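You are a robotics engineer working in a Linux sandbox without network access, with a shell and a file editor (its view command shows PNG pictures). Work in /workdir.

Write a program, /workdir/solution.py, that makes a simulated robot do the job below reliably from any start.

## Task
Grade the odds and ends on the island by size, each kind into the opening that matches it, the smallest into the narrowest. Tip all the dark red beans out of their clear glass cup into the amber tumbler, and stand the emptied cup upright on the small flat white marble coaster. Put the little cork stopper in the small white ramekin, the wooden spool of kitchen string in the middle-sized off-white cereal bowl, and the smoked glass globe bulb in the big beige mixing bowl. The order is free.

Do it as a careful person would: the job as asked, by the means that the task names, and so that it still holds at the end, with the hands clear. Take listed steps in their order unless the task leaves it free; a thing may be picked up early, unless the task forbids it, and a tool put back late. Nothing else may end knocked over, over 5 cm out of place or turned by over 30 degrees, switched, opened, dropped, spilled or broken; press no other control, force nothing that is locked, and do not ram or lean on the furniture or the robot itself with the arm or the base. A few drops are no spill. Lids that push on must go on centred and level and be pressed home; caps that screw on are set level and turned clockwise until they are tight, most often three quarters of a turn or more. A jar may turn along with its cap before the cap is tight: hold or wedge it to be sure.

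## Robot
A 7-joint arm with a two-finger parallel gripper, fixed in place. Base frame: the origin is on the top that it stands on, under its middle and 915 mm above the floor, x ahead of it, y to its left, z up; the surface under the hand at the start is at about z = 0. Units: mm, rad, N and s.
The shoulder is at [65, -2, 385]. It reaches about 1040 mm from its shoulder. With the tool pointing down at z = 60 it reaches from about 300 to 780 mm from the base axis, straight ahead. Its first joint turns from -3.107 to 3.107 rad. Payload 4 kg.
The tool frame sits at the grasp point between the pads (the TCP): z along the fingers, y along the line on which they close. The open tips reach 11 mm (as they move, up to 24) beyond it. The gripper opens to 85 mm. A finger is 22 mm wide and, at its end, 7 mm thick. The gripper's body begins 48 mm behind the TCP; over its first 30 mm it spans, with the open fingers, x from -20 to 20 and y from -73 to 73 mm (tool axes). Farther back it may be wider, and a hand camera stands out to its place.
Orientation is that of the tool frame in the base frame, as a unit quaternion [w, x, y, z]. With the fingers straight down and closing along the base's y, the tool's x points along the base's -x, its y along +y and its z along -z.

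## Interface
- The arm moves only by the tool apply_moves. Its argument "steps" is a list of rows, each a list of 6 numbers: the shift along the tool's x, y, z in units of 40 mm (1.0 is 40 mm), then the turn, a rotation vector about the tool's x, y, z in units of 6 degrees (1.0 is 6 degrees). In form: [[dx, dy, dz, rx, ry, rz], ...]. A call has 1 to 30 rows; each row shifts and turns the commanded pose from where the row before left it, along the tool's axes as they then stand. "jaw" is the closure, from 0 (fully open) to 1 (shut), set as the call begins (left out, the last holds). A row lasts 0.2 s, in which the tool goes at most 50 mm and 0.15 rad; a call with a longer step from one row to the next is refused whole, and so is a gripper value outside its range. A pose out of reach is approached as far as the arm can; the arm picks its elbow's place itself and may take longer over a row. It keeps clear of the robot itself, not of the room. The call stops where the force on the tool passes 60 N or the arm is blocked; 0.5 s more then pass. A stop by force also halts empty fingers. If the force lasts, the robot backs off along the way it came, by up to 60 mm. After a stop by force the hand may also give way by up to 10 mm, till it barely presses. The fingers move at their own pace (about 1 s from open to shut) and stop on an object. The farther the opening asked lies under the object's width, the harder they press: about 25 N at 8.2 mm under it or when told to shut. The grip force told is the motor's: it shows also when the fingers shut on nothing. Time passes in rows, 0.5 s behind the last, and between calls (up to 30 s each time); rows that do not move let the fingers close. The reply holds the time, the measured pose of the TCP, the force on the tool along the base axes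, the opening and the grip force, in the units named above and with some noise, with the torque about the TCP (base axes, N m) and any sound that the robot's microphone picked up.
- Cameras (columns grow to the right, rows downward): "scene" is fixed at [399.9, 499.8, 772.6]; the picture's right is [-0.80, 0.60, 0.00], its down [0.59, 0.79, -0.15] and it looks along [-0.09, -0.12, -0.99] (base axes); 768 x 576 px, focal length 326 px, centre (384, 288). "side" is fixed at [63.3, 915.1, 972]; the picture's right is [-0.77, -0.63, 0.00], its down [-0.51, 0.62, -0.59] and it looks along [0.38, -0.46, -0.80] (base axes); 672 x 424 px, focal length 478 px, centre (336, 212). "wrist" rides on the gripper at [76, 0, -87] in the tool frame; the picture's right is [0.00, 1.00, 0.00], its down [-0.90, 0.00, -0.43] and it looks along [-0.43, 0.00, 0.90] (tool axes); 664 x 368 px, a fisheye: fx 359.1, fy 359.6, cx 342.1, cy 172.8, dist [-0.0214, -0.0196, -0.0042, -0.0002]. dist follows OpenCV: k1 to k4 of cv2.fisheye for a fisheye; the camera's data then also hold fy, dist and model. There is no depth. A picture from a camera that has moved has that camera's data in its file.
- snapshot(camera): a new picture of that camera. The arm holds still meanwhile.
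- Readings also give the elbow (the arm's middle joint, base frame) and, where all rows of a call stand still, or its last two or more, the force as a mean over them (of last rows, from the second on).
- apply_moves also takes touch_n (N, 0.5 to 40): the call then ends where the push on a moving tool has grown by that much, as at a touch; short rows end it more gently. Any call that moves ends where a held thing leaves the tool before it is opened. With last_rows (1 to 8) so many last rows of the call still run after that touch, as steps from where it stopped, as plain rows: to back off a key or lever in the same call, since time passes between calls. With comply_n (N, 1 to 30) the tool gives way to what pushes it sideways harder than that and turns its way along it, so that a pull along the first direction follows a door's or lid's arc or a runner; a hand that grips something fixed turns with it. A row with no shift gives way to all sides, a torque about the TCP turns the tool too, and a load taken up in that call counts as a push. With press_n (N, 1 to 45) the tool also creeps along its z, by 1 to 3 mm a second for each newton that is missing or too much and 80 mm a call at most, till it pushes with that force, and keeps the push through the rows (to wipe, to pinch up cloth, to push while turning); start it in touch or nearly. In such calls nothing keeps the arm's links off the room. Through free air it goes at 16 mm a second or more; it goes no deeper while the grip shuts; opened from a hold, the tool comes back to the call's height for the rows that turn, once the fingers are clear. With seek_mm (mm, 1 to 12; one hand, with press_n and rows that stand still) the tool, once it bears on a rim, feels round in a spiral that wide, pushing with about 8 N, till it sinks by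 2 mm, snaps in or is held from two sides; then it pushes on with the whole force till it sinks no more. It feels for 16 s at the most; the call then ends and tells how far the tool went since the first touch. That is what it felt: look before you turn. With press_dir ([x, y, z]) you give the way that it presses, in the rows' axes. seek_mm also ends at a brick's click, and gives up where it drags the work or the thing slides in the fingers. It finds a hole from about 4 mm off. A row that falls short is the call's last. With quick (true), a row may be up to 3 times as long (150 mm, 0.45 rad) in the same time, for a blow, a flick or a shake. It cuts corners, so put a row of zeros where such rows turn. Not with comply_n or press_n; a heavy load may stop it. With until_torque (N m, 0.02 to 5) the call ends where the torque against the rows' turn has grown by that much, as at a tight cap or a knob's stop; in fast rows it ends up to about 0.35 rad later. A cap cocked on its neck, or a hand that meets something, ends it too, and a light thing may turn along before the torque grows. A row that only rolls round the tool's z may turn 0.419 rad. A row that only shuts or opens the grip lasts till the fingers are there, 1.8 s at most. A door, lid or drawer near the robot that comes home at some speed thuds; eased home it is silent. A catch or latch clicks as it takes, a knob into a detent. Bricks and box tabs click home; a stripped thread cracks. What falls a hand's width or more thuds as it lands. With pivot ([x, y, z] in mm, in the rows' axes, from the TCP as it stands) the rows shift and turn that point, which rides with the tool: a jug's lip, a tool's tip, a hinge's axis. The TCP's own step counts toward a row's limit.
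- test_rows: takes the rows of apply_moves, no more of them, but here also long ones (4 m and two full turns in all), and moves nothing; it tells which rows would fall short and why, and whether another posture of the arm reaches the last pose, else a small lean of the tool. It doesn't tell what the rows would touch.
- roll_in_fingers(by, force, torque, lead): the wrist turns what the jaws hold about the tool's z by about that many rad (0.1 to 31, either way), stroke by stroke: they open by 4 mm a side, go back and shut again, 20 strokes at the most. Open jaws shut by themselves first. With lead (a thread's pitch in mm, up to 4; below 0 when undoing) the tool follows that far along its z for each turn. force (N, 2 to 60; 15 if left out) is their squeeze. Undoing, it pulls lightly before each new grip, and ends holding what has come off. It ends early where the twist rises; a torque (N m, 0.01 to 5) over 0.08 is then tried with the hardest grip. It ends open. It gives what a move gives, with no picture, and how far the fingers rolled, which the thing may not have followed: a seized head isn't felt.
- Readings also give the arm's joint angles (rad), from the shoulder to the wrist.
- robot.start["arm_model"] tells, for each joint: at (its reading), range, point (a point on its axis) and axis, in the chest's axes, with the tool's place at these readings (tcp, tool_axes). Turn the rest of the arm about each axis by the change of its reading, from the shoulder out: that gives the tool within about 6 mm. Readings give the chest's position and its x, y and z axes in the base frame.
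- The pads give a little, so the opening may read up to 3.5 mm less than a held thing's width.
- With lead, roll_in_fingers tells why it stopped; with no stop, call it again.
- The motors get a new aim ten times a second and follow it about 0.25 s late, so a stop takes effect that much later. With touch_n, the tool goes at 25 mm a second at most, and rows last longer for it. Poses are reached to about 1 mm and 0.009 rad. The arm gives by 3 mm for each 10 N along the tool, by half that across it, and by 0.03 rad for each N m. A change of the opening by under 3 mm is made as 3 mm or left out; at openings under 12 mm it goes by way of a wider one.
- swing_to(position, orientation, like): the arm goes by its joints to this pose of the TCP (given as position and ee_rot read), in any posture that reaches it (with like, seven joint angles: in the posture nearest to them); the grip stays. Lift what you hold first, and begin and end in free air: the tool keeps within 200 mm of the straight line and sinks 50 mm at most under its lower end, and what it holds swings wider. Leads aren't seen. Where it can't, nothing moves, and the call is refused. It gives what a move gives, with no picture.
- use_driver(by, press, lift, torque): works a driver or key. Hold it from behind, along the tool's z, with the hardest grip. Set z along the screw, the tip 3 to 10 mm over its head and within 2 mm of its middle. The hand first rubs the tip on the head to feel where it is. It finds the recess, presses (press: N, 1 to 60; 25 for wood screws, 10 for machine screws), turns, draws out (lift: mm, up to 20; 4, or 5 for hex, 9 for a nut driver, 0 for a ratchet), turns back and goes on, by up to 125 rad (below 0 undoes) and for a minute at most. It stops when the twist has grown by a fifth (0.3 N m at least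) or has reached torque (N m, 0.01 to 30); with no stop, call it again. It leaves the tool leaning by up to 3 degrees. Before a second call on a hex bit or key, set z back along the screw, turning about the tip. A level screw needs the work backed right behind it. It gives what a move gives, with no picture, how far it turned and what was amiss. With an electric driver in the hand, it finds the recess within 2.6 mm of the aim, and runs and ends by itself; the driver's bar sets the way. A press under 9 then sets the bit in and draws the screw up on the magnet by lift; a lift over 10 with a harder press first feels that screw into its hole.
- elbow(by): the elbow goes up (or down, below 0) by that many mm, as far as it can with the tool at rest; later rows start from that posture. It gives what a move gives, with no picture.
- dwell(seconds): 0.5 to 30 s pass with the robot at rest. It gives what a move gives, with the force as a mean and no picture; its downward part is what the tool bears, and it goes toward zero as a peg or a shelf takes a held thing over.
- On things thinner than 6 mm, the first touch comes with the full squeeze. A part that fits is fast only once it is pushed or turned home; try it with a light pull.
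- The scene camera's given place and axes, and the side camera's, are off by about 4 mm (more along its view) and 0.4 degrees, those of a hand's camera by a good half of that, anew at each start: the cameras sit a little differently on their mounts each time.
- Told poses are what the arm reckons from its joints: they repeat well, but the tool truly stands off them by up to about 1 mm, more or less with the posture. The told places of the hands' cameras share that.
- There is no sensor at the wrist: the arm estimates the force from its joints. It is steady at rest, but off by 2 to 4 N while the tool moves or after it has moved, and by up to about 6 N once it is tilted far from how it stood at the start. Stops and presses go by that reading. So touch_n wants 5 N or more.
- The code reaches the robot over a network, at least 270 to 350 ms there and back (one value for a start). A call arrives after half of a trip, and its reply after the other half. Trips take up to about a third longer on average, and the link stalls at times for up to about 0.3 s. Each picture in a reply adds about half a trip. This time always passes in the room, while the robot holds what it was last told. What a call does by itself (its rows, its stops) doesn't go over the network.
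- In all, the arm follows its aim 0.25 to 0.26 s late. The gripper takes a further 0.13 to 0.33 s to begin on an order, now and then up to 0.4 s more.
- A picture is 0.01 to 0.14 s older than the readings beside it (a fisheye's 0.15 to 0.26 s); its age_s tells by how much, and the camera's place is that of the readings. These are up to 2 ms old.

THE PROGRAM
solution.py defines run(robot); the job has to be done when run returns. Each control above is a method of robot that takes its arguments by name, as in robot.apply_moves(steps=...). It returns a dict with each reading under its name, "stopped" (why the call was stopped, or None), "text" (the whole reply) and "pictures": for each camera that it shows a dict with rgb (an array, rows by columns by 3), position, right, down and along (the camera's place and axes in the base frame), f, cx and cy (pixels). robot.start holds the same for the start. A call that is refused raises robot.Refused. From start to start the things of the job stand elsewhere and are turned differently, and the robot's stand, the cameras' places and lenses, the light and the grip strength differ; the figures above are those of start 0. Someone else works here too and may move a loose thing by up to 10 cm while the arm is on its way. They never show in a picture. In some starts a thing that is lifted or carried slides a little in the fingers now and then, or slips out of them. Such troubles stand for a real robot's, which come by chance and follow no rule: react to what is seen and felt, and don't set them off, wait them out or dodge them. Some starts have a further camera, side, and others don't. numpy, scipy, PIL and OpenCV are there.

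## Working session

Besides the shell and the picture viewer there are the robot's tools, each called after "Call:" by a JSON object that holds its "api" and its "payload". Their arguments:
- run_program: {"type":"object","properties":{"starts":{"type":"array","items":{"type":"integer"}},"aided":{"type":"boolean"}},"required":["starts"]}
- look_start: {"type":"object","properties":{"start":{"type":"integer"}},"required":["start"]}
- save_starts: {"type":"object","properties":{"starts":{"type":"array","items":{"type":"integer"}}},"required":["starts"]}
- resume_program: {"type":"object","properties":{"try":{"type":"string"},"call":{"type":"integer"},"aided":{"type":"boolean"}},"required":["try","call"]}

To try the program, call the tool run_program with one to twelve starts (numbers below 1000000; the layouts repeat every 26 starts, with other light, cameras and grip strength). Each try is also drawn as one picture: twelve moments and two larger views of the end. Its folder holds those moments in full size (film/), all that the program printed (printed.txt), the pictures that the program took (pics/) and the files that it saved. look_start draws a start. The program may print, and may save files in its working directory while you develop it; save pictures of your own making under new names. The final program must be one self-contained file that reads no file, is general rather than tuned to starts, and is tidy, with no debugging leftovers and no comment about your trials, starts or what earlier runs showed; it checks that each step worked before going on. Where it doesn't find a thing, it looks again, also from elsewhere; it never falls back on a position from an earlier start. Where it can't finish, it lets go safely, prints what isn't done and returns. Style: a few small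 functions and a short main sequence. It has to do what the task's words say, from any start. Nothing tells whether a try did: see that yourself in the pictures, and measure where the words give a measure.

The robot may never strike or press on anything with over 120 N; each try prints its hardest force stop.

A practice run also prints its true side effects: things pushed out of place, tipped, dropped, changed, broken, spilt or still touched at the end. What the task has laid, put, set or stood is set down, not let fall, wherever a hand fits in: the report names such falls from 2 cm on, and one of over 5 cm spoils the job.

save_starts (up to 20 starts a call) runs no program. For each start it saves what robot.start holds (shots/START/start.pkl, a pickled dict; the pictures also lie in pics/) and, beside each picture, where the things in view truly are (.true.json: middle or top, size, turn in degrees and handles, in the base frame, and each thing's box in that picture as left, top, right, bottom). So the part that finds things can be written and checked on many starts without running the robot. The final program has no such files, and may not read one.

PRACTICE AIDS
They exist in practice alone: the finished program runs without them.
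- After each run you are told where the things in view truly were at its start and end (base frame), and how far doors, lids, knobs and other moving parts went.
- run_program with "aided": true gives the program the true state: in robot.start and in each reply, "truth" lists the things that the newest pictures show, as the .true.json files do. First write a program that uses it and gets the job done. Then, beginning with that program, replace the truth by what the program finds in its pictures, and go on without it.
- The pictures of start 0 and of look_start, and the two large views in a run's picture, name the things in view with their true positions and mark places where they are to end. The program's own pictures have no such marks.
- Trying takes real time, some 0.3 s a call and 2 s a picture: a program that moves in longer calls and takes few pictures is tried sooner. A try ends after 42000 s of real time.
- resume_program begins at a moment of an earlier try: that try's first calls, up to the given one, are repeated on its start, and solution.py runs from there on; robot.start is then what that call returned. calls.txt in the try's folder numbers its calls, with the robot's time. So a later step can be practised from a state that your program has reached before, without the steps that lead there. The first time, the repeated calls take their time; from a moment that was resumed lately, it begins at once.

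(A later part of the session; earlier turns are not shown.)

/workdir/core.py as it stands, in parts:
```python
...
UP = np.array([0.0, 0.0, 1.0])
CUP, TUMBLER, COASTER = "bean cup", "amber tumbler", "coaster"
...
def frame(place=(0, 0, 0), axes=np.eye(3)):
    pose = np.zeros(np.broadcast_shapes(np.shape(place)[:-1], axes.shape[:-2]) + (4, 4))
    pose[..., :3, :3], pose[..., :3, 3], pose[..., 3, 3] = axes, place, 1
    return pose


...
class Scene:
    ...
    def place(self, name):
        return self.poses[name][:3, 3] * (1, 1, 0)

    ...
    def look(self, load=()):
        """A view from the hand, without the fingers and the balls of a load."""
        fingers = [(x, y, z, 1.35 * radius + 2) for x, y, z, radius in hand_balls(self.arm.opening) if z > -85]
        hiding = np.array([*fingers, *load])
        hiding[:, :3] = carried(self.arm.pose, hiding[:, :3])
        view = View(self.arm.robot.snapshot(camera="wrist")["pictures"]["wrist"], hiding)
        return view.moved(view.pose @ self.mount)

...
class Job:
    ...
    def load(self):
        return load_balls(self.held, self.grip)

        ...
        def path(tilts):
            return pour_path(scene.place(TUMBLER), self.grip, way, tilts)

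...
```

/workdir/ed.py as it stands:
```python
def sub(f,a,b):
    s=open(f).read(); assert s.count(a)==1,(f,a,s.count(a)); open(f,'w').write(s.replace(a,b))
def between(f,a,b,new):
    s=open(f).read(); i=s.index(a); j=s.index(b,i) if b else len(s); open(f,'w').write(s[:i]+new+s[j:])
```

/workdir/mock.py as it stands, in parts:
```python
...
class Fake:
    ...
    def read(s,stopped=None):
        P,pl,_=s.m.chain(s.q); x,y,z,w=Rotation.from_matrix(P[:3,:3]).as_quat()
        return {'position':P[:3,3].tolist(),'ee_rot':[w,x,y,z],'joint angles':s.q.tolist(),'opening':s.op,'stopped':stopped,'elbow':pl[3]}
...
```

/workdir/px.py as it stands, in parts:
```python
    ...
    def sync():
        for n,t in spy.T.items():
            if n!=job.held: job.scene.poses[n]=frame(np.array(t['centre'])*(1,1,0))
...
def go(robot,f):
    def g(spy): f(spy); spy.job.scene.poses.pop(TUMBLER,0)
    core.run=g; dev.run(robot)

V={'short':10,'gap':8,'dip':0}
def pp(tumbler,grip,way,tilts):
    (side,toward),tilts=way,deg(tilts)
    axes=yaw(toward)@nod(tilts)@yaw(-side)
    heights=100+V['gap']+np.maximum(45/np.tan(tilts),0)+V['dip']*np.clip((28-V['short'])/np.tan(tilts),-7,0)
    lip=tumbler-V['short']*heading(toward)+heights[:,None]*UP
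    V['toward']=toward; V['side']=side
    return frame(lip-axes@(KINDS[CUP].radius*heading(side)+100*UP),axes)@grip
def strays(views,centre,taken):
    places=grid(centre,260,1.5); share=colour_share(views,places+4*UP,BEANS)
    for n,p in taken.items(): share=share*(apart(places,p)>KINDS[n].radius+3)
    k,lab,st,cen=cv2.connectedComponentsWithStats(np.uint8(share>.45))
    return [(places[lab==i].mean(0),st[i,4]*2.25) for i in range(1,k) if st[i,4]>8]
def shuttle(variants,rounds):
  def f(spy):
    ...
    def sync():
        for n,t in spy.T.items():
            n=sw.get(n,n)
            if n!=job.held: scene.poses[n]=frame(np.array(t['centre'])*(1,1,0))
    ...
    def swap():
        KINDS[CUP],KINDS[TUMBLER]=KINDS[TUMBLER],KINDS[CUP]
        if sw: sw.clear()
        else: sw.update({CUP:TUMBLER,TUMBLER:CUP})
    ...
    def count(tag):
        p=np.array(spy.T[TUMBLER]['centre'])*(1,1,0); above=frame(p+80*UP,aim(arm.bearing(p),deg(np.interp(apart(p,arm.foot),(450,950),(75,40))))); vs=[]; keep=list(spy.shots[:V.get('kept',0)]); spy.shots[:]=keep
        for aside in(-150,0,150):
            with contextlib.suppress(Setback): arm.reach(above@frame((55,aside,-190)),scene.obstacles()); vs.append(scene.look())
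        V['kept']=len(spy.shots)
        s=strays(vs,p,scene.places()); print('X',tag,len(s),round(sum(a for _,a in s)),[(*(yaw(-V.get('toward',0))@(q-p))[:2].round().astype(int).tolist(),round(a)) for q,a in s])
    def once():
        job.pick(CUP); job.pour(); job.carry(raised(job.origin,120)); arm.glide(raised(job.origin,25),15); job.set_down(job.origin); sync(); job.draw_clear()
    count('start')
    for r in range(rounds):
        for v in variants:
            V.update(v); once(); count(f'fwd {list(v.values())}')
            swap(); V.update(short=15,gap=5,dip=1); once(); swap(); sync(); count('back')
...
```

Call:
{"api": "run_program", "payload": {"starts": [91,117], "aided": true}}

```text
start 91: the program ran to its end; ended at 183 s after 73 calls; force stops 0; side effects: glass is still touched; picture: runs/023_start91/film.png
truly, at the start (base frame, mm): bean cup middle [522.0, 633.0, 50.0], turned -137.0 degrees; amber tumbler middle [733.0, 228.0, 50.0], turned -49.0 degrees; marble coaster middle [603.0, 500.0, 4.0], turned -86.0 degrees; cork stopper middle [618.0, 244.0, 17.0], turned -126.0 degrees; ramekin middle [612.0, 100.0, 20.0], turned 125.0 degrees; kitchen string spool middle [501.0, 422.0, 30.0], turned 93.0 degrees; cereal bowl middle [492.0, 24.0, 30.0], turned 41.0 degrees; smoked globe bulb middle [340.0, 594.0, 44.0], turned -37.0 degrees; mixing bowl middle [354.0, 164.0, 45.0], turned 40.0 degrees; slotted wooden block middle [123.0, 316.0, 85.0], turned -47.0 degrees
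truly, at the end (base frame, mm): bean cup middle [522.0, 633.0, 50.0], turned -137.0 degrees; amber tumbler middle [751.0, 190.0, 55.0], turned -45.0 degrees; marble coaster middle [603.0, 500.0, 4.0], turned -86.0 degrees; cork stopper middle [618.0, 244.0, 17.0], turned -126.0 degrees; ramekin middle [612.0, 100.0, 20.0], turned 125.0 degrees; kitchen string spool middle [501.0, 422.0, 30.0], turned 93.0 degrees; cereal bowl middle [492.0, 24.0, 30.0], turned 41.0 degrees; smoked globe bulb middle [340.0, 594.0, 44.0], turned -37.0 degrees; mixing bowl middle [354.0, 164.0, 45.0], turned 40.0 degrees
CRASH

start 117: the program ran to its end; ended at 180 s after 73 calls; force stops 0; side effects: glass is still touched; picture: runs/023_start117/film.png
truly, at the start (base frame, mm): bean cup middle [522.0, 633.0, 50.0], turned -137.0 degrees; amber tumbler middle [733.0, 228.0, 50.0], turned -49.0 degrees; marble coaster middle [603.0, 500.0, 4.0], turned -86.0 degrees; cork stopper middle [618.0, 244.0, 17.0], turned -126.0 degrees; ramekin middle [612.0, 100.0, 20.0], turned 125.0 degrees; kitchen string spool middle [501.0, 422.0, 30.0], turned 93.0 degrees; cereal bowl middle [492.0, 24.0, 30.0], turned 41.0 degrees; smoked globe bulb middle [340.0, 594.0, 44.0], turned -37.0 degrees; mixing bowl middle [354.0, 164.0, 45.0], turned 40.0 degrees
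truly, at the end (base frame, mm): bean cup middle [521.0, 634.0, 50.0], turned -136.0 degrees; amber tumbler middle [758.0, 188.0, 55.0], turned -50.0 degrees; marble coaster middle [603.0, 500.0, 4.0], turned -86.0 degrees; cork stopper middle [618.0, 244.0, 17.0], turned -126.0 degrees; ramekin middle [612.0, 100.0, 20.0], turned 125.0 degrees; kitchen string spool middle [501.0, 422.0, 30.0], turned 93.0 degrees; cereal bowl middle [492.0, 24.0, 30.0], turned 41.0 degrees; smoked globe bulb middle [340.0, 594.0, 44.0], turned -37.0 degrees; mixing bowl middle [354.0, 164.0, 45.0], turned 40.0 degrees
CRASH
```

```bash
cd /workdir && for s in 91 117; do grep -v -E '^ (ok|jaws|touch)|picked|poured' runs/023_start$s/log.txt | cut -c1-220; done
```

```text
survey 26 {'bean': 1, 'ambe': 0, 'coas': 1, 'cork': 1, 'rame': 1, 'spoo': 1, 'cere': 1, 'bulb': 1, 'mixi': 1} 249 [0.9 0.2 6.6]
X start 0 0 []
 rim 44 [ 0.2 -1.   0. ]
 rim 46 [-0.3  0.   0. ]
 rim 48 [ 0.8 -0.5  0. ]
X err [0.9 1.8 2.7] 132 side -65 [-0.2, 0.5, -0.1]
X fwd [10, 8, 0] 7 680 [(51, -70, 36), (82, 5, 43), (70, 5, 36), (34, 6, 270), (75, 98, 43), (-22, 25, 225), (-25, 41, 27)]
  MOVED amber tumbler [733.0, 228.0, 50.0] [750.0, 190.0, 55.0] 15 tcp [723.3, 223.8, 98.5]
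Traceback (most recent call last):
  File "/workdir/dev.py", line 80, in run
    core.run(spy); j=spy.job; a=j.arm
    ~~~~~~~~^^^^^
  File "/workdir/px.py", line 22, in g
    def g(spy): f(spy); spy.job.scene.poses.pop(TUMBLER,0)
                ~^^^^^
  File "/workdir/px.py", line 69, in f
    swap(); V.update(short=15,gap=5,dip=1); once(); swap(); sync(); count('back')
                                            ~~~~^^
  File "/workdir/px.py", line 64, in once
    job.pick(CUP); job.pour(); job.carry(raised(job.origin,120)); arm.glide(raised(job.origin,25),15); job.set_down(job.origin); sync(); job.draw_clear()
    ~~~~~~~~^^^^^
  File "/workdir/dev.py", line 42, in g
    r=f(self,*a,**k); after(self,r,*a,**k); return r
  File "/workdir/core.py", line 961, in pick
    arm.glide(backed(scene.poses[name] @ hold, 65), 30, jaw=closure(JAWS[name].wide))
    ~~~~~~~~~^^^^^^^^^^^^^^^^^^^^^^^^^^^^^^^^^^^^^^^^^^^^^^^^^^^^^^^^^^^^^^^^^^^^^^^^
  File "/workdir/core.py", line 330, in glide
    raise Setback(f"a move was cut short ({stopped})")
core.Setback: a move was cut short (the arm fell short)
end 183.3 504
survey 26 {'bean': 0, 'ambe': 1, 'coas': 1, 'cork': 1, 'rame': 1, 'spoo': 1, 'cere': 1, 'bulb': 2, 'mixi': 1} 167 [ 3.2 -1.1 -0.7]
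X start 0 0 []
 rim 44 [ 0.1 -0.4  0. ]
 rim 46 [ 0.8 -1.9  0. ]
 rim 48 [ 0.4 -0.   0. ]
X err [2.7 1.  3.3] 132 side -65 [0.3, -2.8, -1.3]
X fwd [10, 8, 0] 3 405 [(34, 11, 274), (-8, 35, 76), (-34, 13, 54)]
  MOVED amber tumbler [733.0, 228.0, 50.0] [758.0, 188.0, 55.0] 14 tcp [723.8, 225.7, 100.4]
Traceback (most recent call last):
  File "/workdir/dev.py", line 80, in run
    core.run(spy); j=spy.job; a=j.arm
    ~~~~~~~~^^^^^
  File "/workdir/px.py", line 22, in g
    def g(spy): f(spy); spy.job.scene.poses.pop(TUMBLER,0)
                ~^^^^^
  File "/workdir/px.py", line 69, in f
    swap(); V.update(short=15,gap=5,dip=1); once(); swap(); sync(); count('back')
                                            ~~~~^^
  File "/workdir/px.py", line 64, in once
    job.pick(CUP); job.pour(); job.carry(raised(job.origin,120)); arm.glide(raised(job.origin,25),15); job.set_down(job.origin); sync(); job.draw_clear()
    ~~~~~~~~^^^^^
  File "/workdir/dev.py", line 42, in g
    r=f(self,*a,**k); after(self,r,*a,**k); return r
  File "/workdir/core.py", line 961, in pick
    arm.glide(backed(scene.poses[name] @ hold, 65), 30, jaw=closure(JAWS[name].wide))
    ~~~~~~~~~^^^^^^^^^^^^^^^^^^^^^^^^^^^^^^^^^^^^^^^^^^^^^^^^^^^^^^^^^^^^^^^^^^^^^^^^
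  File "/workdir/core.py", line 330, in glide
    raise Setback(f"a move was cut short ({stopped})")
core.Setback: a move was cut short (the arm fell short)
end 179.5 524
```

```bash
cd /workdir && python - <<'E'
import pickle,cv2,numpy as np
ims=[]
for s in(91,117):
    S=[x for x in pickle.load(open(f'runs/023_start{s}/shots.pkl','rb'))]
    print([n for n,c,r in S])
    ims.append(np.hstack([cv2.imdecode(r['pictures'][c]['rgb'],1)[:300,80:600] for n,c,r in S[3:6]]))
cv2.imwrite('v/a.png',np.vstack(ims))
E
```

```text
['28 run80', '30 run80', '32 run80', '65 run80', '67 run80', '69 run80', '72 pick960']
['28 run80', '30 run80', '32 run80', '65 run80', '67 run80', '69 run80', '72 pick960']
```

View /workdir/v/a.png

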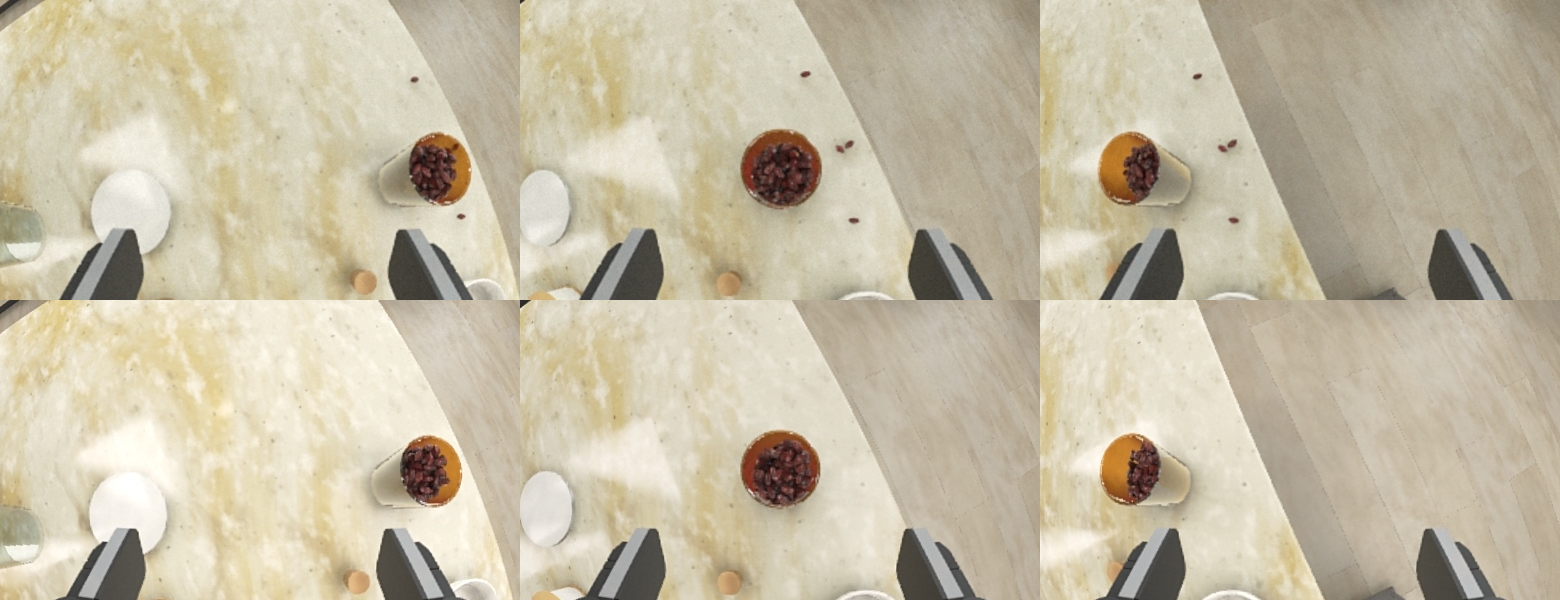

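```bash
cd /workdir && python - <<'E'
from ed import *
sub('px.py',"swap(); V.update(short=15,gap=5,dip=1); once(); swap(); sync(); count('back')","""if r==rounds-1 and v is variants[-1]: break
            swap(); sync(); V.update(short=18,gap=5,dip=1); job.follow_rim=lambda v:0; scene.look=lambda:0; once(); del job.follow_rim,scene.look; swap(); sync()""")
sub('px.py',"KINDS[n].radius+3)","KINDS[n].radius+14)")
sub('px.py',"count('start')\n","")
sub('px.py',"        for r in range(rounds):","    for r in range(rounds):")
E
cat > solution.py <<'E'
import sys
sys.path.insert(0,'/workdir')
import px
def run(robot): px.go(robot,px.shuttle([dict(short=15,gap=4,dip=1),dict(short=20,gap=4,dip=1),dict(short=10,gap=4,dip=1)],3))
E
python -c "import px"
```

```text
(no output)
```

Call:
{"api": "run_program", "payload": {"starts": [91,94], "aided": true}}

```text
start 91: the program ran to its end; ended at 1667 s after 547 calls; force stops 0; side effects: something was spilt; picture: runs/024_start91/film.png
truly, at the start (base frame, mm): bean cup middle [522.0, 633.0, 50.0], turned -137.0 degrees; amber tumbler middle [733.0, 228.0, 50.0], turned -49.0 degrees; marble coaster middle [603.0, 500.0, 4.0], turned -86.0 degrees; cork stopper middle [618.0, 244.0, 17.0], turned -126.0 degrees; ramekin middle [612.0, 100.0, 20.0], turned 125.0 degrees; kitchen string spool middle [501.0, 422.0, 30.0], turned 93.0 degrees; cereal bowl middle [492.0, 24.0, 30.0], turned 41.0 degrees; smoked globe bulb middle [340.0, 594.0, 44.0], turned -37.0 degrees; mixing bowl middle [354.0, 164.0, 45.0], turned 40.0 degrees; slotted wooden block middle [123.0, 316.0, 85.0], turned -47.0 degrees
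truly, at the end (base frame, mm): bean cup middle [509.0, 635.0, 50.0], turned -132.0 degrees; amber tumbler middle [739.0, 229.0, 50.0], turned -51.0 degrees; marble coaster middle [603.0, 500.0, 4.0], turned -86.0 degrees; cork stopper middle [618.0, 244.0, 17.0], turned -126.0 degrees; ramekin middle [612.0, 100.0, 20.0], turned 125.0 degrees; kitchen string spool middle [501.0, 422.0, 30.0], turned 93.0 degrees; cereal bowl middle [492.0, 24.0, 30.0], turned 41.0 degrees; smoked globe bulb middle [340.0, 594.0, 44.0], turned -37.0 degrees; mixing bowl middle [354.0, 164.0, 45.0], turned 40.0 degrees

start 94: the program ran to its end; ended at 169 s after 68 calls; force stops 0; side effects: none; picture: runs/024_start94/film.png
truly, at the start (base frame, mm): bean cup middle [622.0, 412.0, 50.0], turned 127.0 degrees; amber tumbler middle [723.0, 230.0, 50.0], turned 113.0 degrees; marble coaster middle [722.0, 484.0, 4.0], turned -33.0 degrees; cork stopper middle [479.0, 397.0, 17.0], turned 103.0 degrees; ramekin middle [519.0, 214.0, 20.0], turned -138.0 degrees; kitchen string spool middle [339.0, 467.0, 30.0], turned 56.0 degrees; cereal bowl middle [391.0, -2.0, 30.0], turned -48.0 degrees; smoked globe bulb middle [296.0, 610.0, 44.0], turned -38.0 degrees; mixing bowl middle [300.0, 262.0, 45.0], turned -48.0 degrees; slotted wooden block middle [74.0, 336.0, 85.0], turned -48.0 degrees
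truly, at the end (base frame, mm): bean cup middle [627.0, 413.0, 50.0], turned 128.0 degrees; amber tumbler middle [726.0, 235.0, 50.0], turned 107.0 degrees; marble coaster middle [722.0, 484.0, 4.0], turned -33.0 degrees; cork stopper middle [479.0, 397.0, 17.0], turned 103.0 degrees; ramekin middle [519.0, 214.0, 20.0], turned -138.0 degrees; kitchen string spool middle [339.0, 467.0, 30.0], turned 56.0 degrees; cereal bowl middle [391.0, -2.0, 30.0], turned -48.0 degrees; smoked globe bulb middle [296.0, 610.0, 44.0], turned -38.0 degrees; mixing bowl middle [300.0, 262.0, 45.0], turned -48.0 degrees
CRASH
```

```bash
cd /workdir; for s in 91 94; do grep -v -E '^ (ok|jaws|touch|rim)|picked|poured' runs/024_start$s/log.txt | cut -c1-220; done
```

```text
survey 26 {'bean': 1, 'ambe': 0, 'coas': 1, 'cork': 1, 'rame': 1, 'spoo': 1, 'cere': 1, 'bulb': 2, 'mixi': 1} 247 [0.2 0.2 6.2]
X err [0.3 1.2 2. ] 132 side -65 [1.4, -0.9, -0.4]
X fwd [15, 4, 1] 0 0 []
  MOVED amber tumbler [733.0, 228.0, 50.0] [733.0, 229.0, 180.0] 0 tcp [732.5, 226.4, 178.3]
  MOVED amber tumbler [733.0, 229.0, 180.0] [594.0, 614.0, 187.0] 45 tcp [595.9, 610.7, 186.9]
  MOVED amber tumbler [592.0, 615.0, 184.0] [593.0, 614.0, 132.0] 72 tcp [593.5, 611.4, 133.0]
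  MOVED amber tumbler [593.0, 614.0, 132.0] [589.0, 616.0, 136.0] 86 tcp [589.2, 613.0, 137.1]
  MOVED amber tumbler [589.0, 616.0, 136.0] [580.0, 619.0, 142.0] 101 tcp [579.7, 616.3, 143.0]
  MOVED amber tumbler [580.0, 619.0, 142.0] [570.0, 622.0, 151.0] 116 tcp [569.6, 619.3, 153.0]
  MOVED amber tumbler [570.0, 622.0, 151.0] [555.0, 625.0, 155.0] 131 tcp [554.0, 622.7, 156.8]
X err [-1.4 -1.7  0.7] 132 side 50 [0.9, -1.3, -0.7]
  MOVED amber tumbler [555.0, 625.0, 155.0] [594.0, 614.0, 186.0] 45 tcp [594.8, 611.5, 186.0]
  MOVED amber tumbler [594.0, 614.0, 186.0] [731.0, 229.0, 169.0] 0 tcp [729.6, 226.1, 167.5]
  MOVED amber tumbler [731.0, 229.0, 169.0] [734.0, 228.0, 75.0] 0 tcp [732.7, 224.6, 73.3]
  MOVED amber tumbler [734.0, 228.0, 75.0] [735.0, 228.0, 50.0] 0 tcp [733.3, 225.7, 48.2]
X err [-0.9  0.1 -0.2] 132 side 50 [0.3, -2.4, -0.9]
X fwd [20, 4, 1] 1 25 [(48, -9, 25)]
  MOVED amber tumbler [736.0, 228.0, 50.0] [736.0, 228.0, 182.0] 0 tcp [735.0, 225.9, 179.5]
  MOVED amber tumbler [736.0, 228.0, 182.0] [592.0, 613.0, 186.0] 45 tcp [593.3, 610.4, 185.2]
  MOVED amber tumbler [592.0, 611.0, 184.0] [593.0, 614.0, 134.0] 72 tcp [593.7, 611.7, 134.7]
  MOVED amber tumbler [593.0, 614.0, 134.0] [589.0, 614.0, 138.0] 86 tcp [590.0, 611.4, 138.2]
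  MOVED amber tumbler [589.0, 614.0, 138.0] [579.0, 617.0, 142.0] 101 tcp [579.9, 614.9, 143.1]
  MOVED amber tumbler [579.0, 617.0, 142.0] [569.0, 621.0, 150.0] 116 tcp [569.4, 619.0, 151.9]
  MOVED amber tumbler [569.0, 621.0, 150.0] [554.0, 622.0, 155.0] 131 tcp [553.5, 620.5, 156.1]
X err [-0.6 -0.1  0.2] 132 side 50 [0.7, -1.9, -0.7]
  MOVED amber tumbler [554.0, 624.0, 155.0] [593.0, 612.0, 187.0] 45 tcp [594.5, 609.9, 186.2]
  MOVED amber tumbler [593.0, 612.0, 187.0] [734.0, 229.0, 172.0] 0 tcp [733.5, 226.7, 169.5]
  MOVED amber tumbler [734.0, 229.0, 172.0] [737.0, 228.0, 75.0] 1 tcp [735.7, 226.0, 73.2]
  MOVED amber tumbler [737.0, 228.0, 75.0] [737.0, 227.0, 50.0] 0 tcp [736.5, 225.3, 47.8]
X err [-0.1  1.9  2.4] 132 side -65 [0.2, -0.1, 0.0]
X fwd [10, 4, 1] 2 61 [(20, 58, 40), (-28, 41, 20)]
  MOVED amber tumbler [737.0, 227.0, 50.0] [738.0, 227.0, 180.0] 0 tcp [737.6, 225.0, 178.7]
  MOVED amber tumbler [738.0, 227.0, 180.0] [594.0, 613.0, 188.0] 45 tcp [594.7, 610.5, 188.1]
  MOVED amber tumbler [594.0, 613.0, 188.0] [592.0, 612.0, 183.0] 72 tcp [592.6, 609.2, 183.5]
  MOVED amber tumbler [592.0, 612.0, 183.0] [592.0, 613.0, 134.0] 72 tcp [593.1, 611.1, 134.8]
  MOVED amber tumbler [592.0, 613.0, 134.0] [586.0, 614.0, 135.0] 86 tcp [586.6, 612.2, 136.4]
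  MOVED amber tumbler [586.0, 614.0, 135.0] [580.0, 617.0, 143.0] 101 tcp [580.1, 614.9, 144.5]
  MOVED amber tumbler [580.0, 617.0, 143.0] [568.0, 621.0, 151.0] 116 tcp [567.8, 619.2, 151.9]
  MOVED amber tumbler [568.0, 621.0, 151.0] [555.0, 623.0, 155.0] 131 tcp [553.3, 621.1, 156.7]
X err [-1.6 -0.2  0.6] 132 side 50 [0.9, -2.0, -0.7]
  MOVED amber tumbler [554.0, 623.0, 155.0] [592.0, 614.0, 186.0] 45 tcp [592.6, 611.4, 186.1]
  MOVED amber tumbler [592.0, 614.0, 186.0] [737.0, 227.0, 170.0] 0 tcp [736.8, 224.2, 168.3]
  MOVED amber tumbler [737.0, 227.0, 170.0] [737.0, 227.0, 74.0] 0 tcp [736.2, 224.9, 72.4]
  MOVED amber tumbler [737.0, 227.0, 74.0] [738.0, 228.0, 50.0] 0 tcp [736.7, 225.8, 48.5]
X err [-0.9  2.6  1.8] 132 side -65 [0.2, -0.7, -0.3]
X fwd [15, 4, 1] 1 43 [(20, 56, 43)]
  MOVED amber tumbler [739.0, 228.0, 50.0] [738.0, 229.0, 180.0] 0 tcp [737.2, 226.2, 178.8]
  MOVED amber tumbler [738.0, 229.0, 180.0] [590.0, 614.0, 186.0] 45 tcp [591.0, 611.6, 185.9]
  MOVED amber tumbler [590.0, 613.0, 184.0] [590.0, 614.0, 132.0] 72 tcp [590.6, 611.6, 132.7]
  MOVED amber tumbler [590.0, 614.0, 132.0] [585.0, 616.0, 136.0] 86 tcp [584.9, 613.2, 136.9]
  MOVED amber tumbler [585.0, 616.0, 136.0] [577.0, 618.0, 143.0] 102 tcp [576.4, 615.9, 144.3]
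  MOVED amber tumbler [577.0, 618.0, 143.0] [566.0, 623.0, 151.0] 116 tcp [564.8, 621.1, 152.5]
  MOVED amber tumbler [566.0, 623.0, 151.0] [553.0, 624.0, 155.0] 131 tcp [551.2, 621.7, 156.6]
X err [-1.9 -0.4  1.4] 132 side 50 [0.8, -2.0, 0.0]
  MOVED amber tumbler [550.0, 625.0, 156.0] [590.0, 614.0, 186.0] 45 tcp [590.5, 611.1, 185.7]
  MOVED amber tumbler [590.0, 614.0, 186.0] [739.0, 228.0, 172.0] 0 tcp [738.4, 225.9, 170.5]
  MOVED amber tumbler [739.0, 228.0, 172.0] [740.0, 228.0, 74.0] 0 tcp [738.9, 225.2, 73.1]
  MOVED amber tumbler [740.0, 228.0, 74.0] [739.0, 228.0, 50.0] 0 tcp [738.2, 225.5, 48.9]
X err [-1.   2.7  1.2] 132 side -65 [2.3, -1.0, -0.4]
X fwd [20, 4, 1] 2 79 [(65, -57, 36), (19, 56, 43)]
  MOVED amber tumbler [739.0, 229.0, 50.0] [738.0, 229.0, 180.0] 0 tcp [737.4, 226.8, 178.4]
  MOVED amber tumbler [738.0, 229.0, 180.0] [587.0, 614.0, 188.0] 45 tcp [588.4, 611.5, 188.2]
  MOVED amber tumbler [587.0, 614.0, 188.0] [589.0, 615.0, 183.0] 72 tcp [589.3, 612.7, 183.5]
  MOVED amber tumbler [589.0, 615.0, 183.0] [589.0, 615.0, 134.0] 72 tcp [589.0, 612.9, 135.0]
  MOVED amber tumbler [589.0, 615.0, 134.0] [584.0, 617.0, 135.0] 86 tcp [584.0, 614.0, 136.2]
  MOVED amber tumbler [584.0, 617.0, 135.0] [576.0, 620.0, 143.0] 101 tcp [575.4, 617.3, 144.8]
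  MOVED amber tumbler [576.0, 620.0, 143.0] [565.0, 623.0, 150.0] 116 tcp [564.5, 621.6, 151.2]
  MOVED amber tumbler [565.0, 623.0, 150.0] [551.0, 625.0, 156.0] 131 tcp [549.3, 623.6, 157.4]
X err [-2.  -1.2  0.8] 132 side 50 [1.2, -2.2, 0.7]
  MOVED amber tumbler [550.0, 626.0, 155.0] [588.0, 615.0, 187.0] 45 tcp [589.0, 612.7, 186.7]
  MOVED amber tumbler [588.0, 615.0, 187.0] [739.0, 228.0, 170.0] 0 tcp [737.8, 225.8, 168.8]
  MOVED amber tumbler [739.0, 228.0, 170.0] [740.0, 228.0, 75.0] 0 tcp [739.0, 225.8, 73.8]
  MOVED amber tumbler [740.0, 228.0, 75.0] [740.0, 228.0, 50.0] 0 tcp [739.0, 225.7, 48.8]
X err [-1.5  3.   2.3] 132 side -65 [1.5, -0.9, 0.7]
X fwd [10, 4, 1] 2 76 [(64, -57, 38), (19, 56, 38)]
  MOVED amber tumbler [739.0, 228.0, 50.0] [738.0, 228.0, 181.0] 0 tcp [737.9, 226.7, 179.5]
  MOVED amber tumbler [738.0, 228.0, 181.0] [588.0, 613.0, 186.0] 45 tcp [588.9, 611.2, 186.3]
  MOVED amber tumbler [587.0, 614.0, 184.0] [589.0, 614.0, 133.0] 72 tcp [588.8, 612.1, 133.6]
  MOVED amber tumbler [589.0, 614.0, 133.0] [582.0, 615.0, 135.0] 86 tcp [582.1, 613.5, 136.3]
  MOVED amber tumbler [582.0, 615.0, 135.0] [575.0, 618.0, 144.0] 101 tcp [574.8, 616.5, 144.5]
  MOVED amber tumbler [575.0, 618.0, 144.0] [564.0, 621.0, 152.0] 116 tcp [563.0, 619.8, 152.6]
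  MOVED amber tumbler [564.0, 621.0, 152.0] [549.0, 625.0, 156.0] 131 tcp [548.1, 623.3, 156.6]
X err [-1.1  0.2  1.3] 132 side 50 [1.2, -2.4, 0.5]
  MOVED amber tumbler [549.0, 624.0, 156.0] [587.0, 613.0, 186.0] 45 tcp [587.9, 611.2, 186.0]
  MOVED amber tumbler [587.0, 613.0, 186.0] [738.0, 229.0, 170.0] 0 tcp [737.5, 226.8, 169.5]
  MOVED amber tumbler [738.0, 229.0, 170.0] [739.0, 228.0, 76.0] 0 tcp [738.4, 225.5, 74.8]
  MOVED amber tumbler [739.0, 228.0, 76.0] [739.0, 229.0, 50.0] 0 tcp [738.2, 227.0, 49.2]
X err [0.1 2.5 2.6] 132 side -65 [0.8, -1.2, 0.3]
X fwd [15, 4, 1] 4 146 [(65, -58, 38), (20, 55, 43), (76, 143, 38), (-26, 40, 27)]
  MOVED amber tumbler [739.0, 229.0, 50.0] [739.0, 229.0, 180.0] 0 tcp [738.1, 227.5, 177.7]
  MOVED amber tumbler [739.0, 229.0, 180.0] [438.0, 640.0, 188.0] 45 tcp [436.2, 638.1, 186.0]
  MOVED amber tumbler [438.0, 640.0, 188.0] [437.0, 640.0, 184.0] 72 tcp [434.6, 637.7, 183.6]
  MOVED amber tumbler [437.0, 640.0, 184.0] [437.0, 640.0, 134.0] 72 tcp [434.7, 637.7, 133.1]
  MOVED amber tumbler [437.0, 640.0, 134.0] [443.0, 639.0, 137.0] 86 tcp [440.3, 637.4, 136.3]
  MOVED amber tumbler [443.0, 639.0, 137.0] [451.0, 638.0, 144.0] 101 tcp [449.0, 636.3, 144.4]
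  MOVED amber tumbler [451.0, 638.0, 144.0] [463.0, 638.0, 152.0] 116 tcp [460.7, 635.8, 152.6]
  MOVED amber tumbler [463.0, 638.0, 152.0] [477.0, 638.0, 154.0] 131 tcp [474.8, 636.0, 154.4]
X err [0.7 0.2 0.2] 132 side -78 [0.4, -0.3, 0.8]
  MOVED amber tumbler [478.0, 637.0, 155.0] [437.0, 640.0, 187.0] 46 tcp [434.9, 637.9, 185.3]
  MOVED amber tumbler [437.0, 640.0, 187.0] [741.0, 228.0, 171.0] 0 tcp [740.2, 226.4, 168.6]
  MOVED amber tumbler [741.0, 228.0, 171.0] [739.0, 229.0, 75.0] 0 tcp [738.2, 227.0, 73.3]
  MOVED amber tumbler [739.0, 229.0, 75.0] [738.0, 229.0, 50.0] 0 tcp [737.7, 227.1, 48.1]
X err [-0.1  2.8  2.6] 132 side -65 [0.7, -0.7, 0.3]
X fwd [20, 4, 1] 4 148 [(66, -57, 36), (21, 56, 40), (77, 143, 34), (-183, 136, 38)]
  MOVED amber tumbler [738.0, 229.0, 50.0] [738.0, 229.0, 180.0] 0 tcp [737.5, 227.8, 178.3]
  MOVED amber tumbler [738.0, 229.0, 180.0] [436.0, 639.0, 188.0] 45 tcp [434.1, 637.5, 187.0]
  MOVED amber tumbler [436.0, 639.0, 188.0] [434.0, 639.0, 183.0] 72 tcp [431.8, 637.4, 182.8]
  MOVED amber tumbler [434.0, 639.0, 183.0] [435.0, 640.0, 134.0] 72 tcp [433.4, 638.3, 133.3]
  MOVED amber tumbler [435.0, 640.0, 134.0] [439.0, 638.0, 137.0] 86 tcp [437.7, 636.4, 136.6]
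  MOVED amber tumbler [439.0, 638.0, 137.0] [448.0, 639.0, 145.0] 101 tcp [446.6, 637.0, 144.9]
  MOVED amber tumbler [448.0, 639.0, 145.0] [460.0, 638.0, 151.0] 116 tcp [458.6, 636.2, 151.4]
  MOVED amber tumbler [460.0, 638.0, 151.0] [475.0, 637.0, 155.0] 131 tcp [473.3, 635.1, 155.2]
X err [-0.7 -0.6  1.9] 132 side -78 [0.6, 0.1, 2.5]
  MOVED amber tumbler [475.0, 636.0, 156.0] [435.0, 639.0, 187.0] 45 tcp [433.2, 637.5, 186.1]
  MOVED amber tumbler [435.0, 639.0, 187.0] [737.0, 228.0, 169.0] 0 tcp [736.7, 226.5, 167.7]
  MOVED amber tumbler [737.0, 228.0, 169.0] [739.0, 229.0, 75.0] 0 tcp [738.4, 227.2, 73.6]
  MOVED amber tumbler [739.0, 229.0, 75.0] [739.0, 229.0, 50.0] 0 tcp [738.1, 227.7, 48.4]
X err [-1.6  4.   2.7] 132 side -65 [-0.3, -1.2, 0.7]
X fwd [10, 4, 1] 4 158 [(65, -58, 43), (20, 55, 43), (76, 143, 38), (-184, 135, 34)]
elbow 318 []
end 1666.7 4782
survey 26 {'bean': 3, 'ambe': 3, 'coas': 2, 'cork': 1, 'rame': 2, 'spoo': 2, 'cere': 1, 'bulb': 1, 'mixi': 2} 202 [ 1.  -1.1  2. ]
X err [-0.3 -0.  -0.8] 130 side 65 [2.0, 0.8, -4.0]
X fwd [15, 4, 1] 0 0 []
  STOP 68 stopped in row 12: the held thing left the tool; the commanded pose is now the measured one [717.9, 230.2, 184.3] [1.9, -1.3, -1.1]
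Traceback (most recent call last):
  File "/workdir/dev.py", line 80, in run
    core.run(spy); j=spy.job; a=j.arm
    ~~~~~~~~^^^^^
  File "/workdir/px.py", line 22, in g
    def g(spy): f(spy); spy.job.scene.poses.pop(TUMBLER,0)
                ~^^^^^
  File "/workdir/px.py", line 69, in f
    swap(); sync(); V.update(short=18,gap=5,dip=1); job.follow_rim=lambda v:0; scene.look=lambda:0; once(); del job.follow_rim,scene.look; swap(); sync()
                                                                                                    ~~~~^^
  File "/workdir/px.py", line 64, in once
    job.pick(CUP); job.pour(); job.carry(raised(job.origin,120)); arm.glide(raised(job.origin,25),15); job.set_down(job.origin); sync(); job.draw_clear()
    ~~~~~~~~^^^^^
  File "/workdir/dev.py", line 42, in g
    r=f(self,*a,**k); after(self,r,*a,**k); return r
  File "/workdir/core.py", line 970, in pick
    arm.rise(arm.pose[2, 3] + 130, 10 if name == CUP else 20, heavy=name == CUP)
    ~~~~~~~~^^^^^^^^^^^^^^^^^^^^^^^^^^^^^^^^^^^^^^^^^^^^^^^^^^^^^^^^^^^^^^^^^^^^
  File "/workdir/core.py", line 374, in rise
    self.glide(self.drawn_in(raised(self.pose, height - self.pose[2, 3])), step)
    ~~~~~~~~~~^^^^^^^^^^^^^^^^^^^^^^^^^^^^^^^^^^^^^^^^^^^^^^^^^^^^^^^^^^^^^^^^^^
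  File "/workdir/core.py", line 330, in glide
    raise Setback(f"a move was cut short ({stopped})")
core.Setback: a move was cut short (stopped in row 12: the held thing left the tool; the commanded pose is now the measured one)
end 168.7 464
```

```bash
cd /workdir && python - <<'E'
import pickle,cv2,numpy as np,glob
ims=[]
for d in sorted(glob.glob('runs/01[3489]_*')+glob.glob('runs/020_*')):
    try: S=pickle.load(open(d+'/shots.pkl','rb'))
    except: continue
    P=[x for x in S if 'pick' in x[0]]
    if not P: continue
    n,c,r=P[-1]; im=cv2.imdecode(r['pictures'][c]['rgb'],1)[0:300,240:450].copy(); cv2.putText(im,d.split('start')[1]+('s' if 'left the tool' in open(d+'/log.txt').read() else ''),(5,25),0,.8,(0,0,255),2); ims.append(cv2.resize(im,None,fx=.6,fy=.6,interpolation=cv2.INTER_AREA))
while len(ims)%11: ims.append(ims[0]*0)
cv2.imwrite('v/a.png',np.vstack([np.hstack(ims[i:i+11]) for i in range(0,len(ims),11)]))
E
```

```text
(no output)
```

View /workdir/v/a.png

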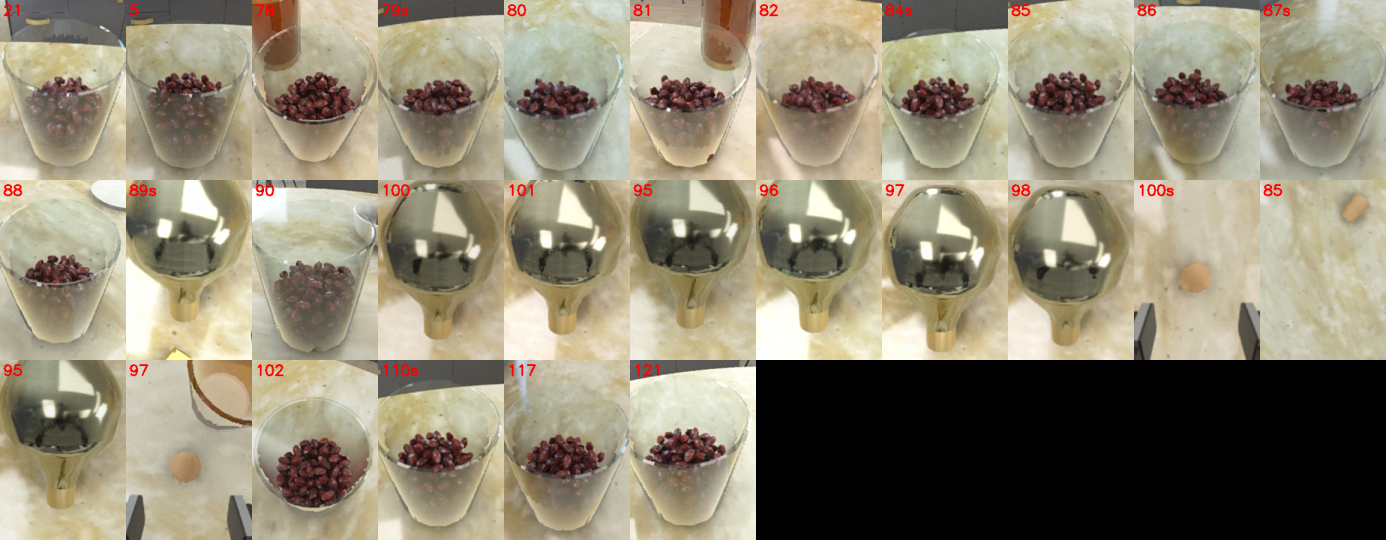

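```bash
cd /workdir && python - <<'E'
from ed import *
sub('px.py',"    def once():\n","""    gl=arm.glide
    def glide(poses,step,*a,**k):
        if len(poses)!=92 or not V.get('mode'): return gl(poses,step,*a,**k)
        path=lambda t: pp(scene.place(TUMBLER),job.grip,(V['side'],V['toward']),t)
        gl(path(np.arange(87,93)),3)
        for t0 in np.arange(92,118,3.):
            t=t0+np.arange(1,31)*.1
            if V['mode']=='tilt': P=path(t+np.tile([5,0,0],10))
            else:
                P=path(t); C=P@np.linalg.inv(job.grip); P=C@frame(np.tile([2.5,-2.5],15)[:,None]*UP)@job.grip
            gl(P,14,.14)
            if V.get('film',2)>0:
                scene.look(); pickle.dump(spy.shots[-1][2]['pictures']['wrist']['rgb'],open(f"f_{V['mode']}_{t0+3:03.0f}.pkl",'wb'))
        V['film']=V.get('film',2)-1
        gl(path(np.arange(120,132.1,1)),3)
    arm.glide=glide
    def once():
""")
sub('px.py',"V.update(short=18,gap=5,dip=1)","V.update(short=18,gap=5,dip=1,mode=0)")
E
cat > solution.py <<'E'
import sys
sys.path.insert(0,'/workdir')
import px
def run(robot): px.go(robot,px.shuttle([dict(short=11,gap=4,dip=1,mode='tilt'),dict(short=11,gap=4,dip=1,mode='shake')],1))
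E
python -c "import px"
```

```text
(no output)
```

Call:
{"api": "run_program", "payload": {"starts": [91,121], "aided": true}}

```text
start 91: the program ran to its end; ended at 113 s after 46 calls; force stops 0; side effects: bean cup tipped; bean cup is still touched; picture: runs/025_start91/film.png
truly, at the start (base frame, mm): bean cup middle [522.0, 633.0, 50.0], turned -137.0 degrees; amber tumbler middle [733.0, 228.0, 50.0], turned -49.0 degrees; marble coaster middle [603.0, 500.0, 4.0], turned -86.0 degrees; cork stopper middle [618.0, 244.0, 17.0], turned -126.0 degrees; ramekin middle [612.0, 100.0, 20.0], turned 125.0 degrees; kitchen string spool middle [501.0, 422.0, 30.0], turned 93.0 degrees; cereal bowl middle [492.0, 24.0, 30.0], turned 41.0 degrees; smoked globe bulb middle [340.0, 594.0, 44.0], turned -37.0 degrees; mixing bowl middle [354.0, 164.0, 45.0], turned 40.0 degrees; slotted wooden block middle [123.0, 316.0, 85.0], turned -47.0 degrees
truly, at the end (base frame, mm): bean cup middle [683.0, 284.0, 190.0], turned 141.0 degrees; amber tumbler middle [733.0, 228.0, 50.0], turned -49.0 degrees; marble coaster middle [603.0, 500.0, 4.0], turned -86.0 degrees; cork stopper middle [618.0, 244.0, 17.0], turned -126.0 degrees; ramekin middle [612.0, 100.0, 20.0], turned 125.0 degrees; kitchen string spool middle [501.0, 422.0, 30.0], turned 93.0 degrees; cereal bowl middle [492.0, 24.0, 30.0], turned 41.0 degrees; smoked globe bulb middle [340.0, 594.0, 44.0], turned -37.0 degrees; mixing bowl middle [354.0, 164.0, 45.0], turned 40.0 degrees
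CRASH

start 121: the program ran to its end; ended at 106 s after 46 calls; force stops 0; side effects: bean cup tipped; bean cup is still touched; picture: runs/025_start121/film.png
truly, at the start (base frame, mm): bean cup middle [783.0, 577.0, 50.0], turned -178.0 degrees; amber tumbler middle [863.0, 368.0, 50.0], turned -63.0 degrees; marble coaster middle [710.0, 423.0, 4.0], turned -126.0 degrees; cork stopper middle [584.0, 341.0, 17.0], turned 41.0 degrees; ramekin middle [706.0, 240.0, 20.0], turned 67.0 degrees; kitchen string spool middle [568.0, 488.0, 30.0], turned 14.0 degrees; cereal bowl middle [518.0, 82.0, 30.0], turned 3.0 degrees; smoked globe bulb middle [286.0, 614.0, 44.0], turned -29.0 degrees; mixing bowl middle [346.0, 271.0, 45.0], turned -39.0 degrees; slotted wooden block middle [111.0, 308.0, 85.0], turned -39.0 degrees
truly, at the end (base frame, mm): bean cup middle [845.0, 440.0, 191.0], turned 124.0 degrees; amber tumbler middle [863.0, 368.0, 50.0], turned -63.0 degrees; marble coaster middle [710.0, 423.0, 4.0], turned -126.0 degrees; cork stopper middle [584.0, 341.0, 17.0], turned 41.0 degrees; ramekin middle [706.0, 240.0, 20.0], turned 67.0 degrees; kitchen string spool middle [568.0, 488.0, 30.0], turned 14.0 degrees; cereal bowl middle [518.0, 82.0, 30.0], turned 3.0 degrees; smoked globe bulb middle [286.0, 614.0, 44.0], turned -29.0 degrees; mixing bowl middle [346.0, 271.0, 45.0], turned -39.0 degrees
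CRASH
```

```bash
cd /workdir; for s in 91 121; do grep -v -E '^ (ok|jaws|touch|rim)|picked|poured|MOVED amber' runs/025_start$s/log.txt | cut -c1-220; done
cat > fl.py <<'E'
import pickle,cv2,numpy as np,glob,sys
rows=[]
for d in sorted(glob.glob(f'runs/{sys.argv[1]}_*')):
  for m in sys.argv[2:]:
    ims=[]
    for f in sorted(glob.glob(f'{d}/f_{m}_*')):
        im=pickle.load(open(f,'rb'))[...,::-1]; im=cv2.resize(im[40:,120:],None,fx=.36,fy=.36,interpolation=cv2.INTER_AREA); cv2.putText(im,m[0]+f[-7:-4],(2,14),0,.5,(0,0,255),1); ims.append(im)
    if ims: rows.append(np.hstack(ims))
cv2.imwrite('v/a.png',np.vstack(rows))
E
python fl.py 025 tilt shake
```

```text
survey 26 {'bean': 1, 'ambe': 0, 'coas': 1, 'cork': 1, 'rame': 1, 'spoo': 1, 'cere': 0, 'bulb': 1, 'mixi': 1} 247 [0.4 0.  6.4]
Traceback (most recent call last):
  File "/workdir/dev.py", line 80, in run
    core.run(spy); j=spy.job; a=j.arm
    ~~~~~~~~^^^^^
  File "/workdir/px.py", line 22, in g
    def g(spy): f(spy); spy.job.scene.poses.pop(TUMBLER,0)
                ~^^^^^
  File "/workdir/px.py", line 83, in f
    V.update(v); once(); count(f'fwd {list(v.values())}')
                 ~~~~^^
  File "/workdir/px.py", line 80, in once
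    job.pick(CUP); job.pour(); job.carry(raised(job.origin,120)); arm.glide(raised(job.origin,25),15); job.set_down(job.origin); sync(); job.draw_clear()
                   ~~~~~~~~^^
  File "/workdir/dev.py", line 42, in g
    r=f(self,*a,**k); after(self,r,*a,**k); return r
  File "/workdir/core.py", line 1004, in pour
    arm.glide(path(np.arange(86.5, 132.1, 0.5)), 3)
    ~~~~~~~~~^^^^^^^^^^^^^^^^^^^^^^^^^^^^^^^^^^^^^^
  File "/workdir/px.py", line 75, in glide
    scene.look(); pickle.dump(spy.shots[-1][2]['pictures']['wrist']['rgb'],open(f"f_{V['mode']}_{t0+3:03.0f}.pkl",'wb'))
                  ^^^^^^
NameError: name 'pickle' is not defined. Did you forget to import 'pickle'?
end 113.3 303
survey 26 {'bean': 4, 'ambe': 3, 'coas': 2, 'cork': 2, 'rame': 1, 'spoo': 2, 'cere': 1, 'bulb': 2, 'mixi': 1} 209 [3.3 2.2 3.6]
Traceback (most recent call last):
  File "/workdir/dev.py", line 80, in run
    core.run(spy); j=spy.job; a=j.arm
    ~~~~~~~~^^^^^
  File "/workdir/px.py", line 22, in g
    def g(spy): f(spy); spy.job.scene.poses.pop(TUMBLER,0)
                ~^^^^^
  File "/workdir/px.py", line 83, in f
    V.update(v); once(); count(f'fwd {list(v.values())}')
                 ~~~~^^
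  File "/workdir/px.py", line 80, in once
    job.pick(CUP); job.pour(); job.carry(raised(job.origin,120)); arm.glide(raised(job.origin,25),15); job.set_down(job.origin); sync(); job.draw_clear()
                   ~~~~~~~~^^
  File "/workdir/dev.py", line 42, in g
    r=f(self,*a,**k); after(self,r,*a,**k); return r
  File "/workdir/core.py", line 1004, in pour
    arm.glide(path(np.arange(86.5, 132.1, 0.5)), 3)
    ~~~~~~~~~^^^^^^^^^^^^^^^^^^^^^^^^^^^^^^^^^^^^^^
  File "/workdir/px.py", line 75, in glide
    scene.look(); pickle.dump(spy.shots[-1][2]['pictures']['wrist']['rgb'],open(f"f_{V['mode']}_{t0+3:03.0f}.pkl",'wb'))
                  ^^^^^^
NameError: name 'pickle' is not defined. Did you forget to import 'pickle'?
end 106.0 296Traceback (most recent call last):
  File "/workdir/fl.py", line 9, in <module>
    cv2.imwrite('v/a.png',np.vstack(rows))
                          ~~~~~~~~~^^^^^^
    return _nx.concatenate(arrs, 0, dtype=dtype, casting=casting)
           ~~~~~~~~~~~~~~~^^^^^^^^^^^^^^^^^^^^^^^^^^^^^^^^^^^^^^^
ValueError: need at least one array to concatenate
```

View /workdir/v/a.png

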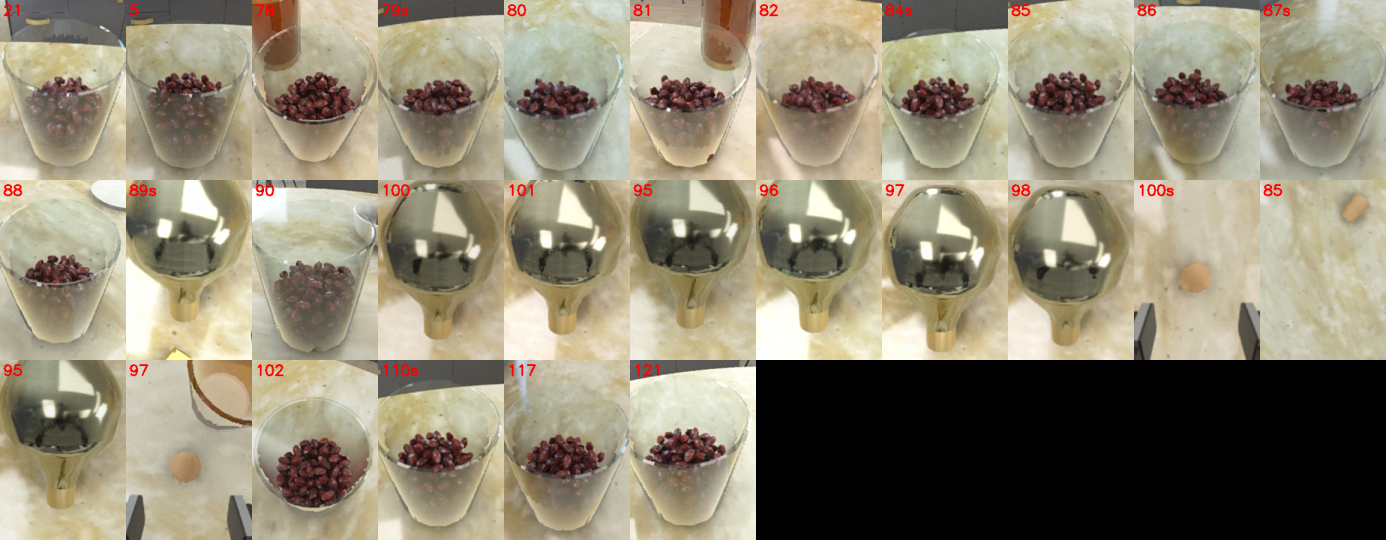

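```bash
cd /workdir && sed -i '1s/import sys/import sys,pickle/' px.py && python -m pyflakes px.py 2>&1 | grep -v "may be undefined" | head
```

```text
python3.13: No module named pyflakes
```

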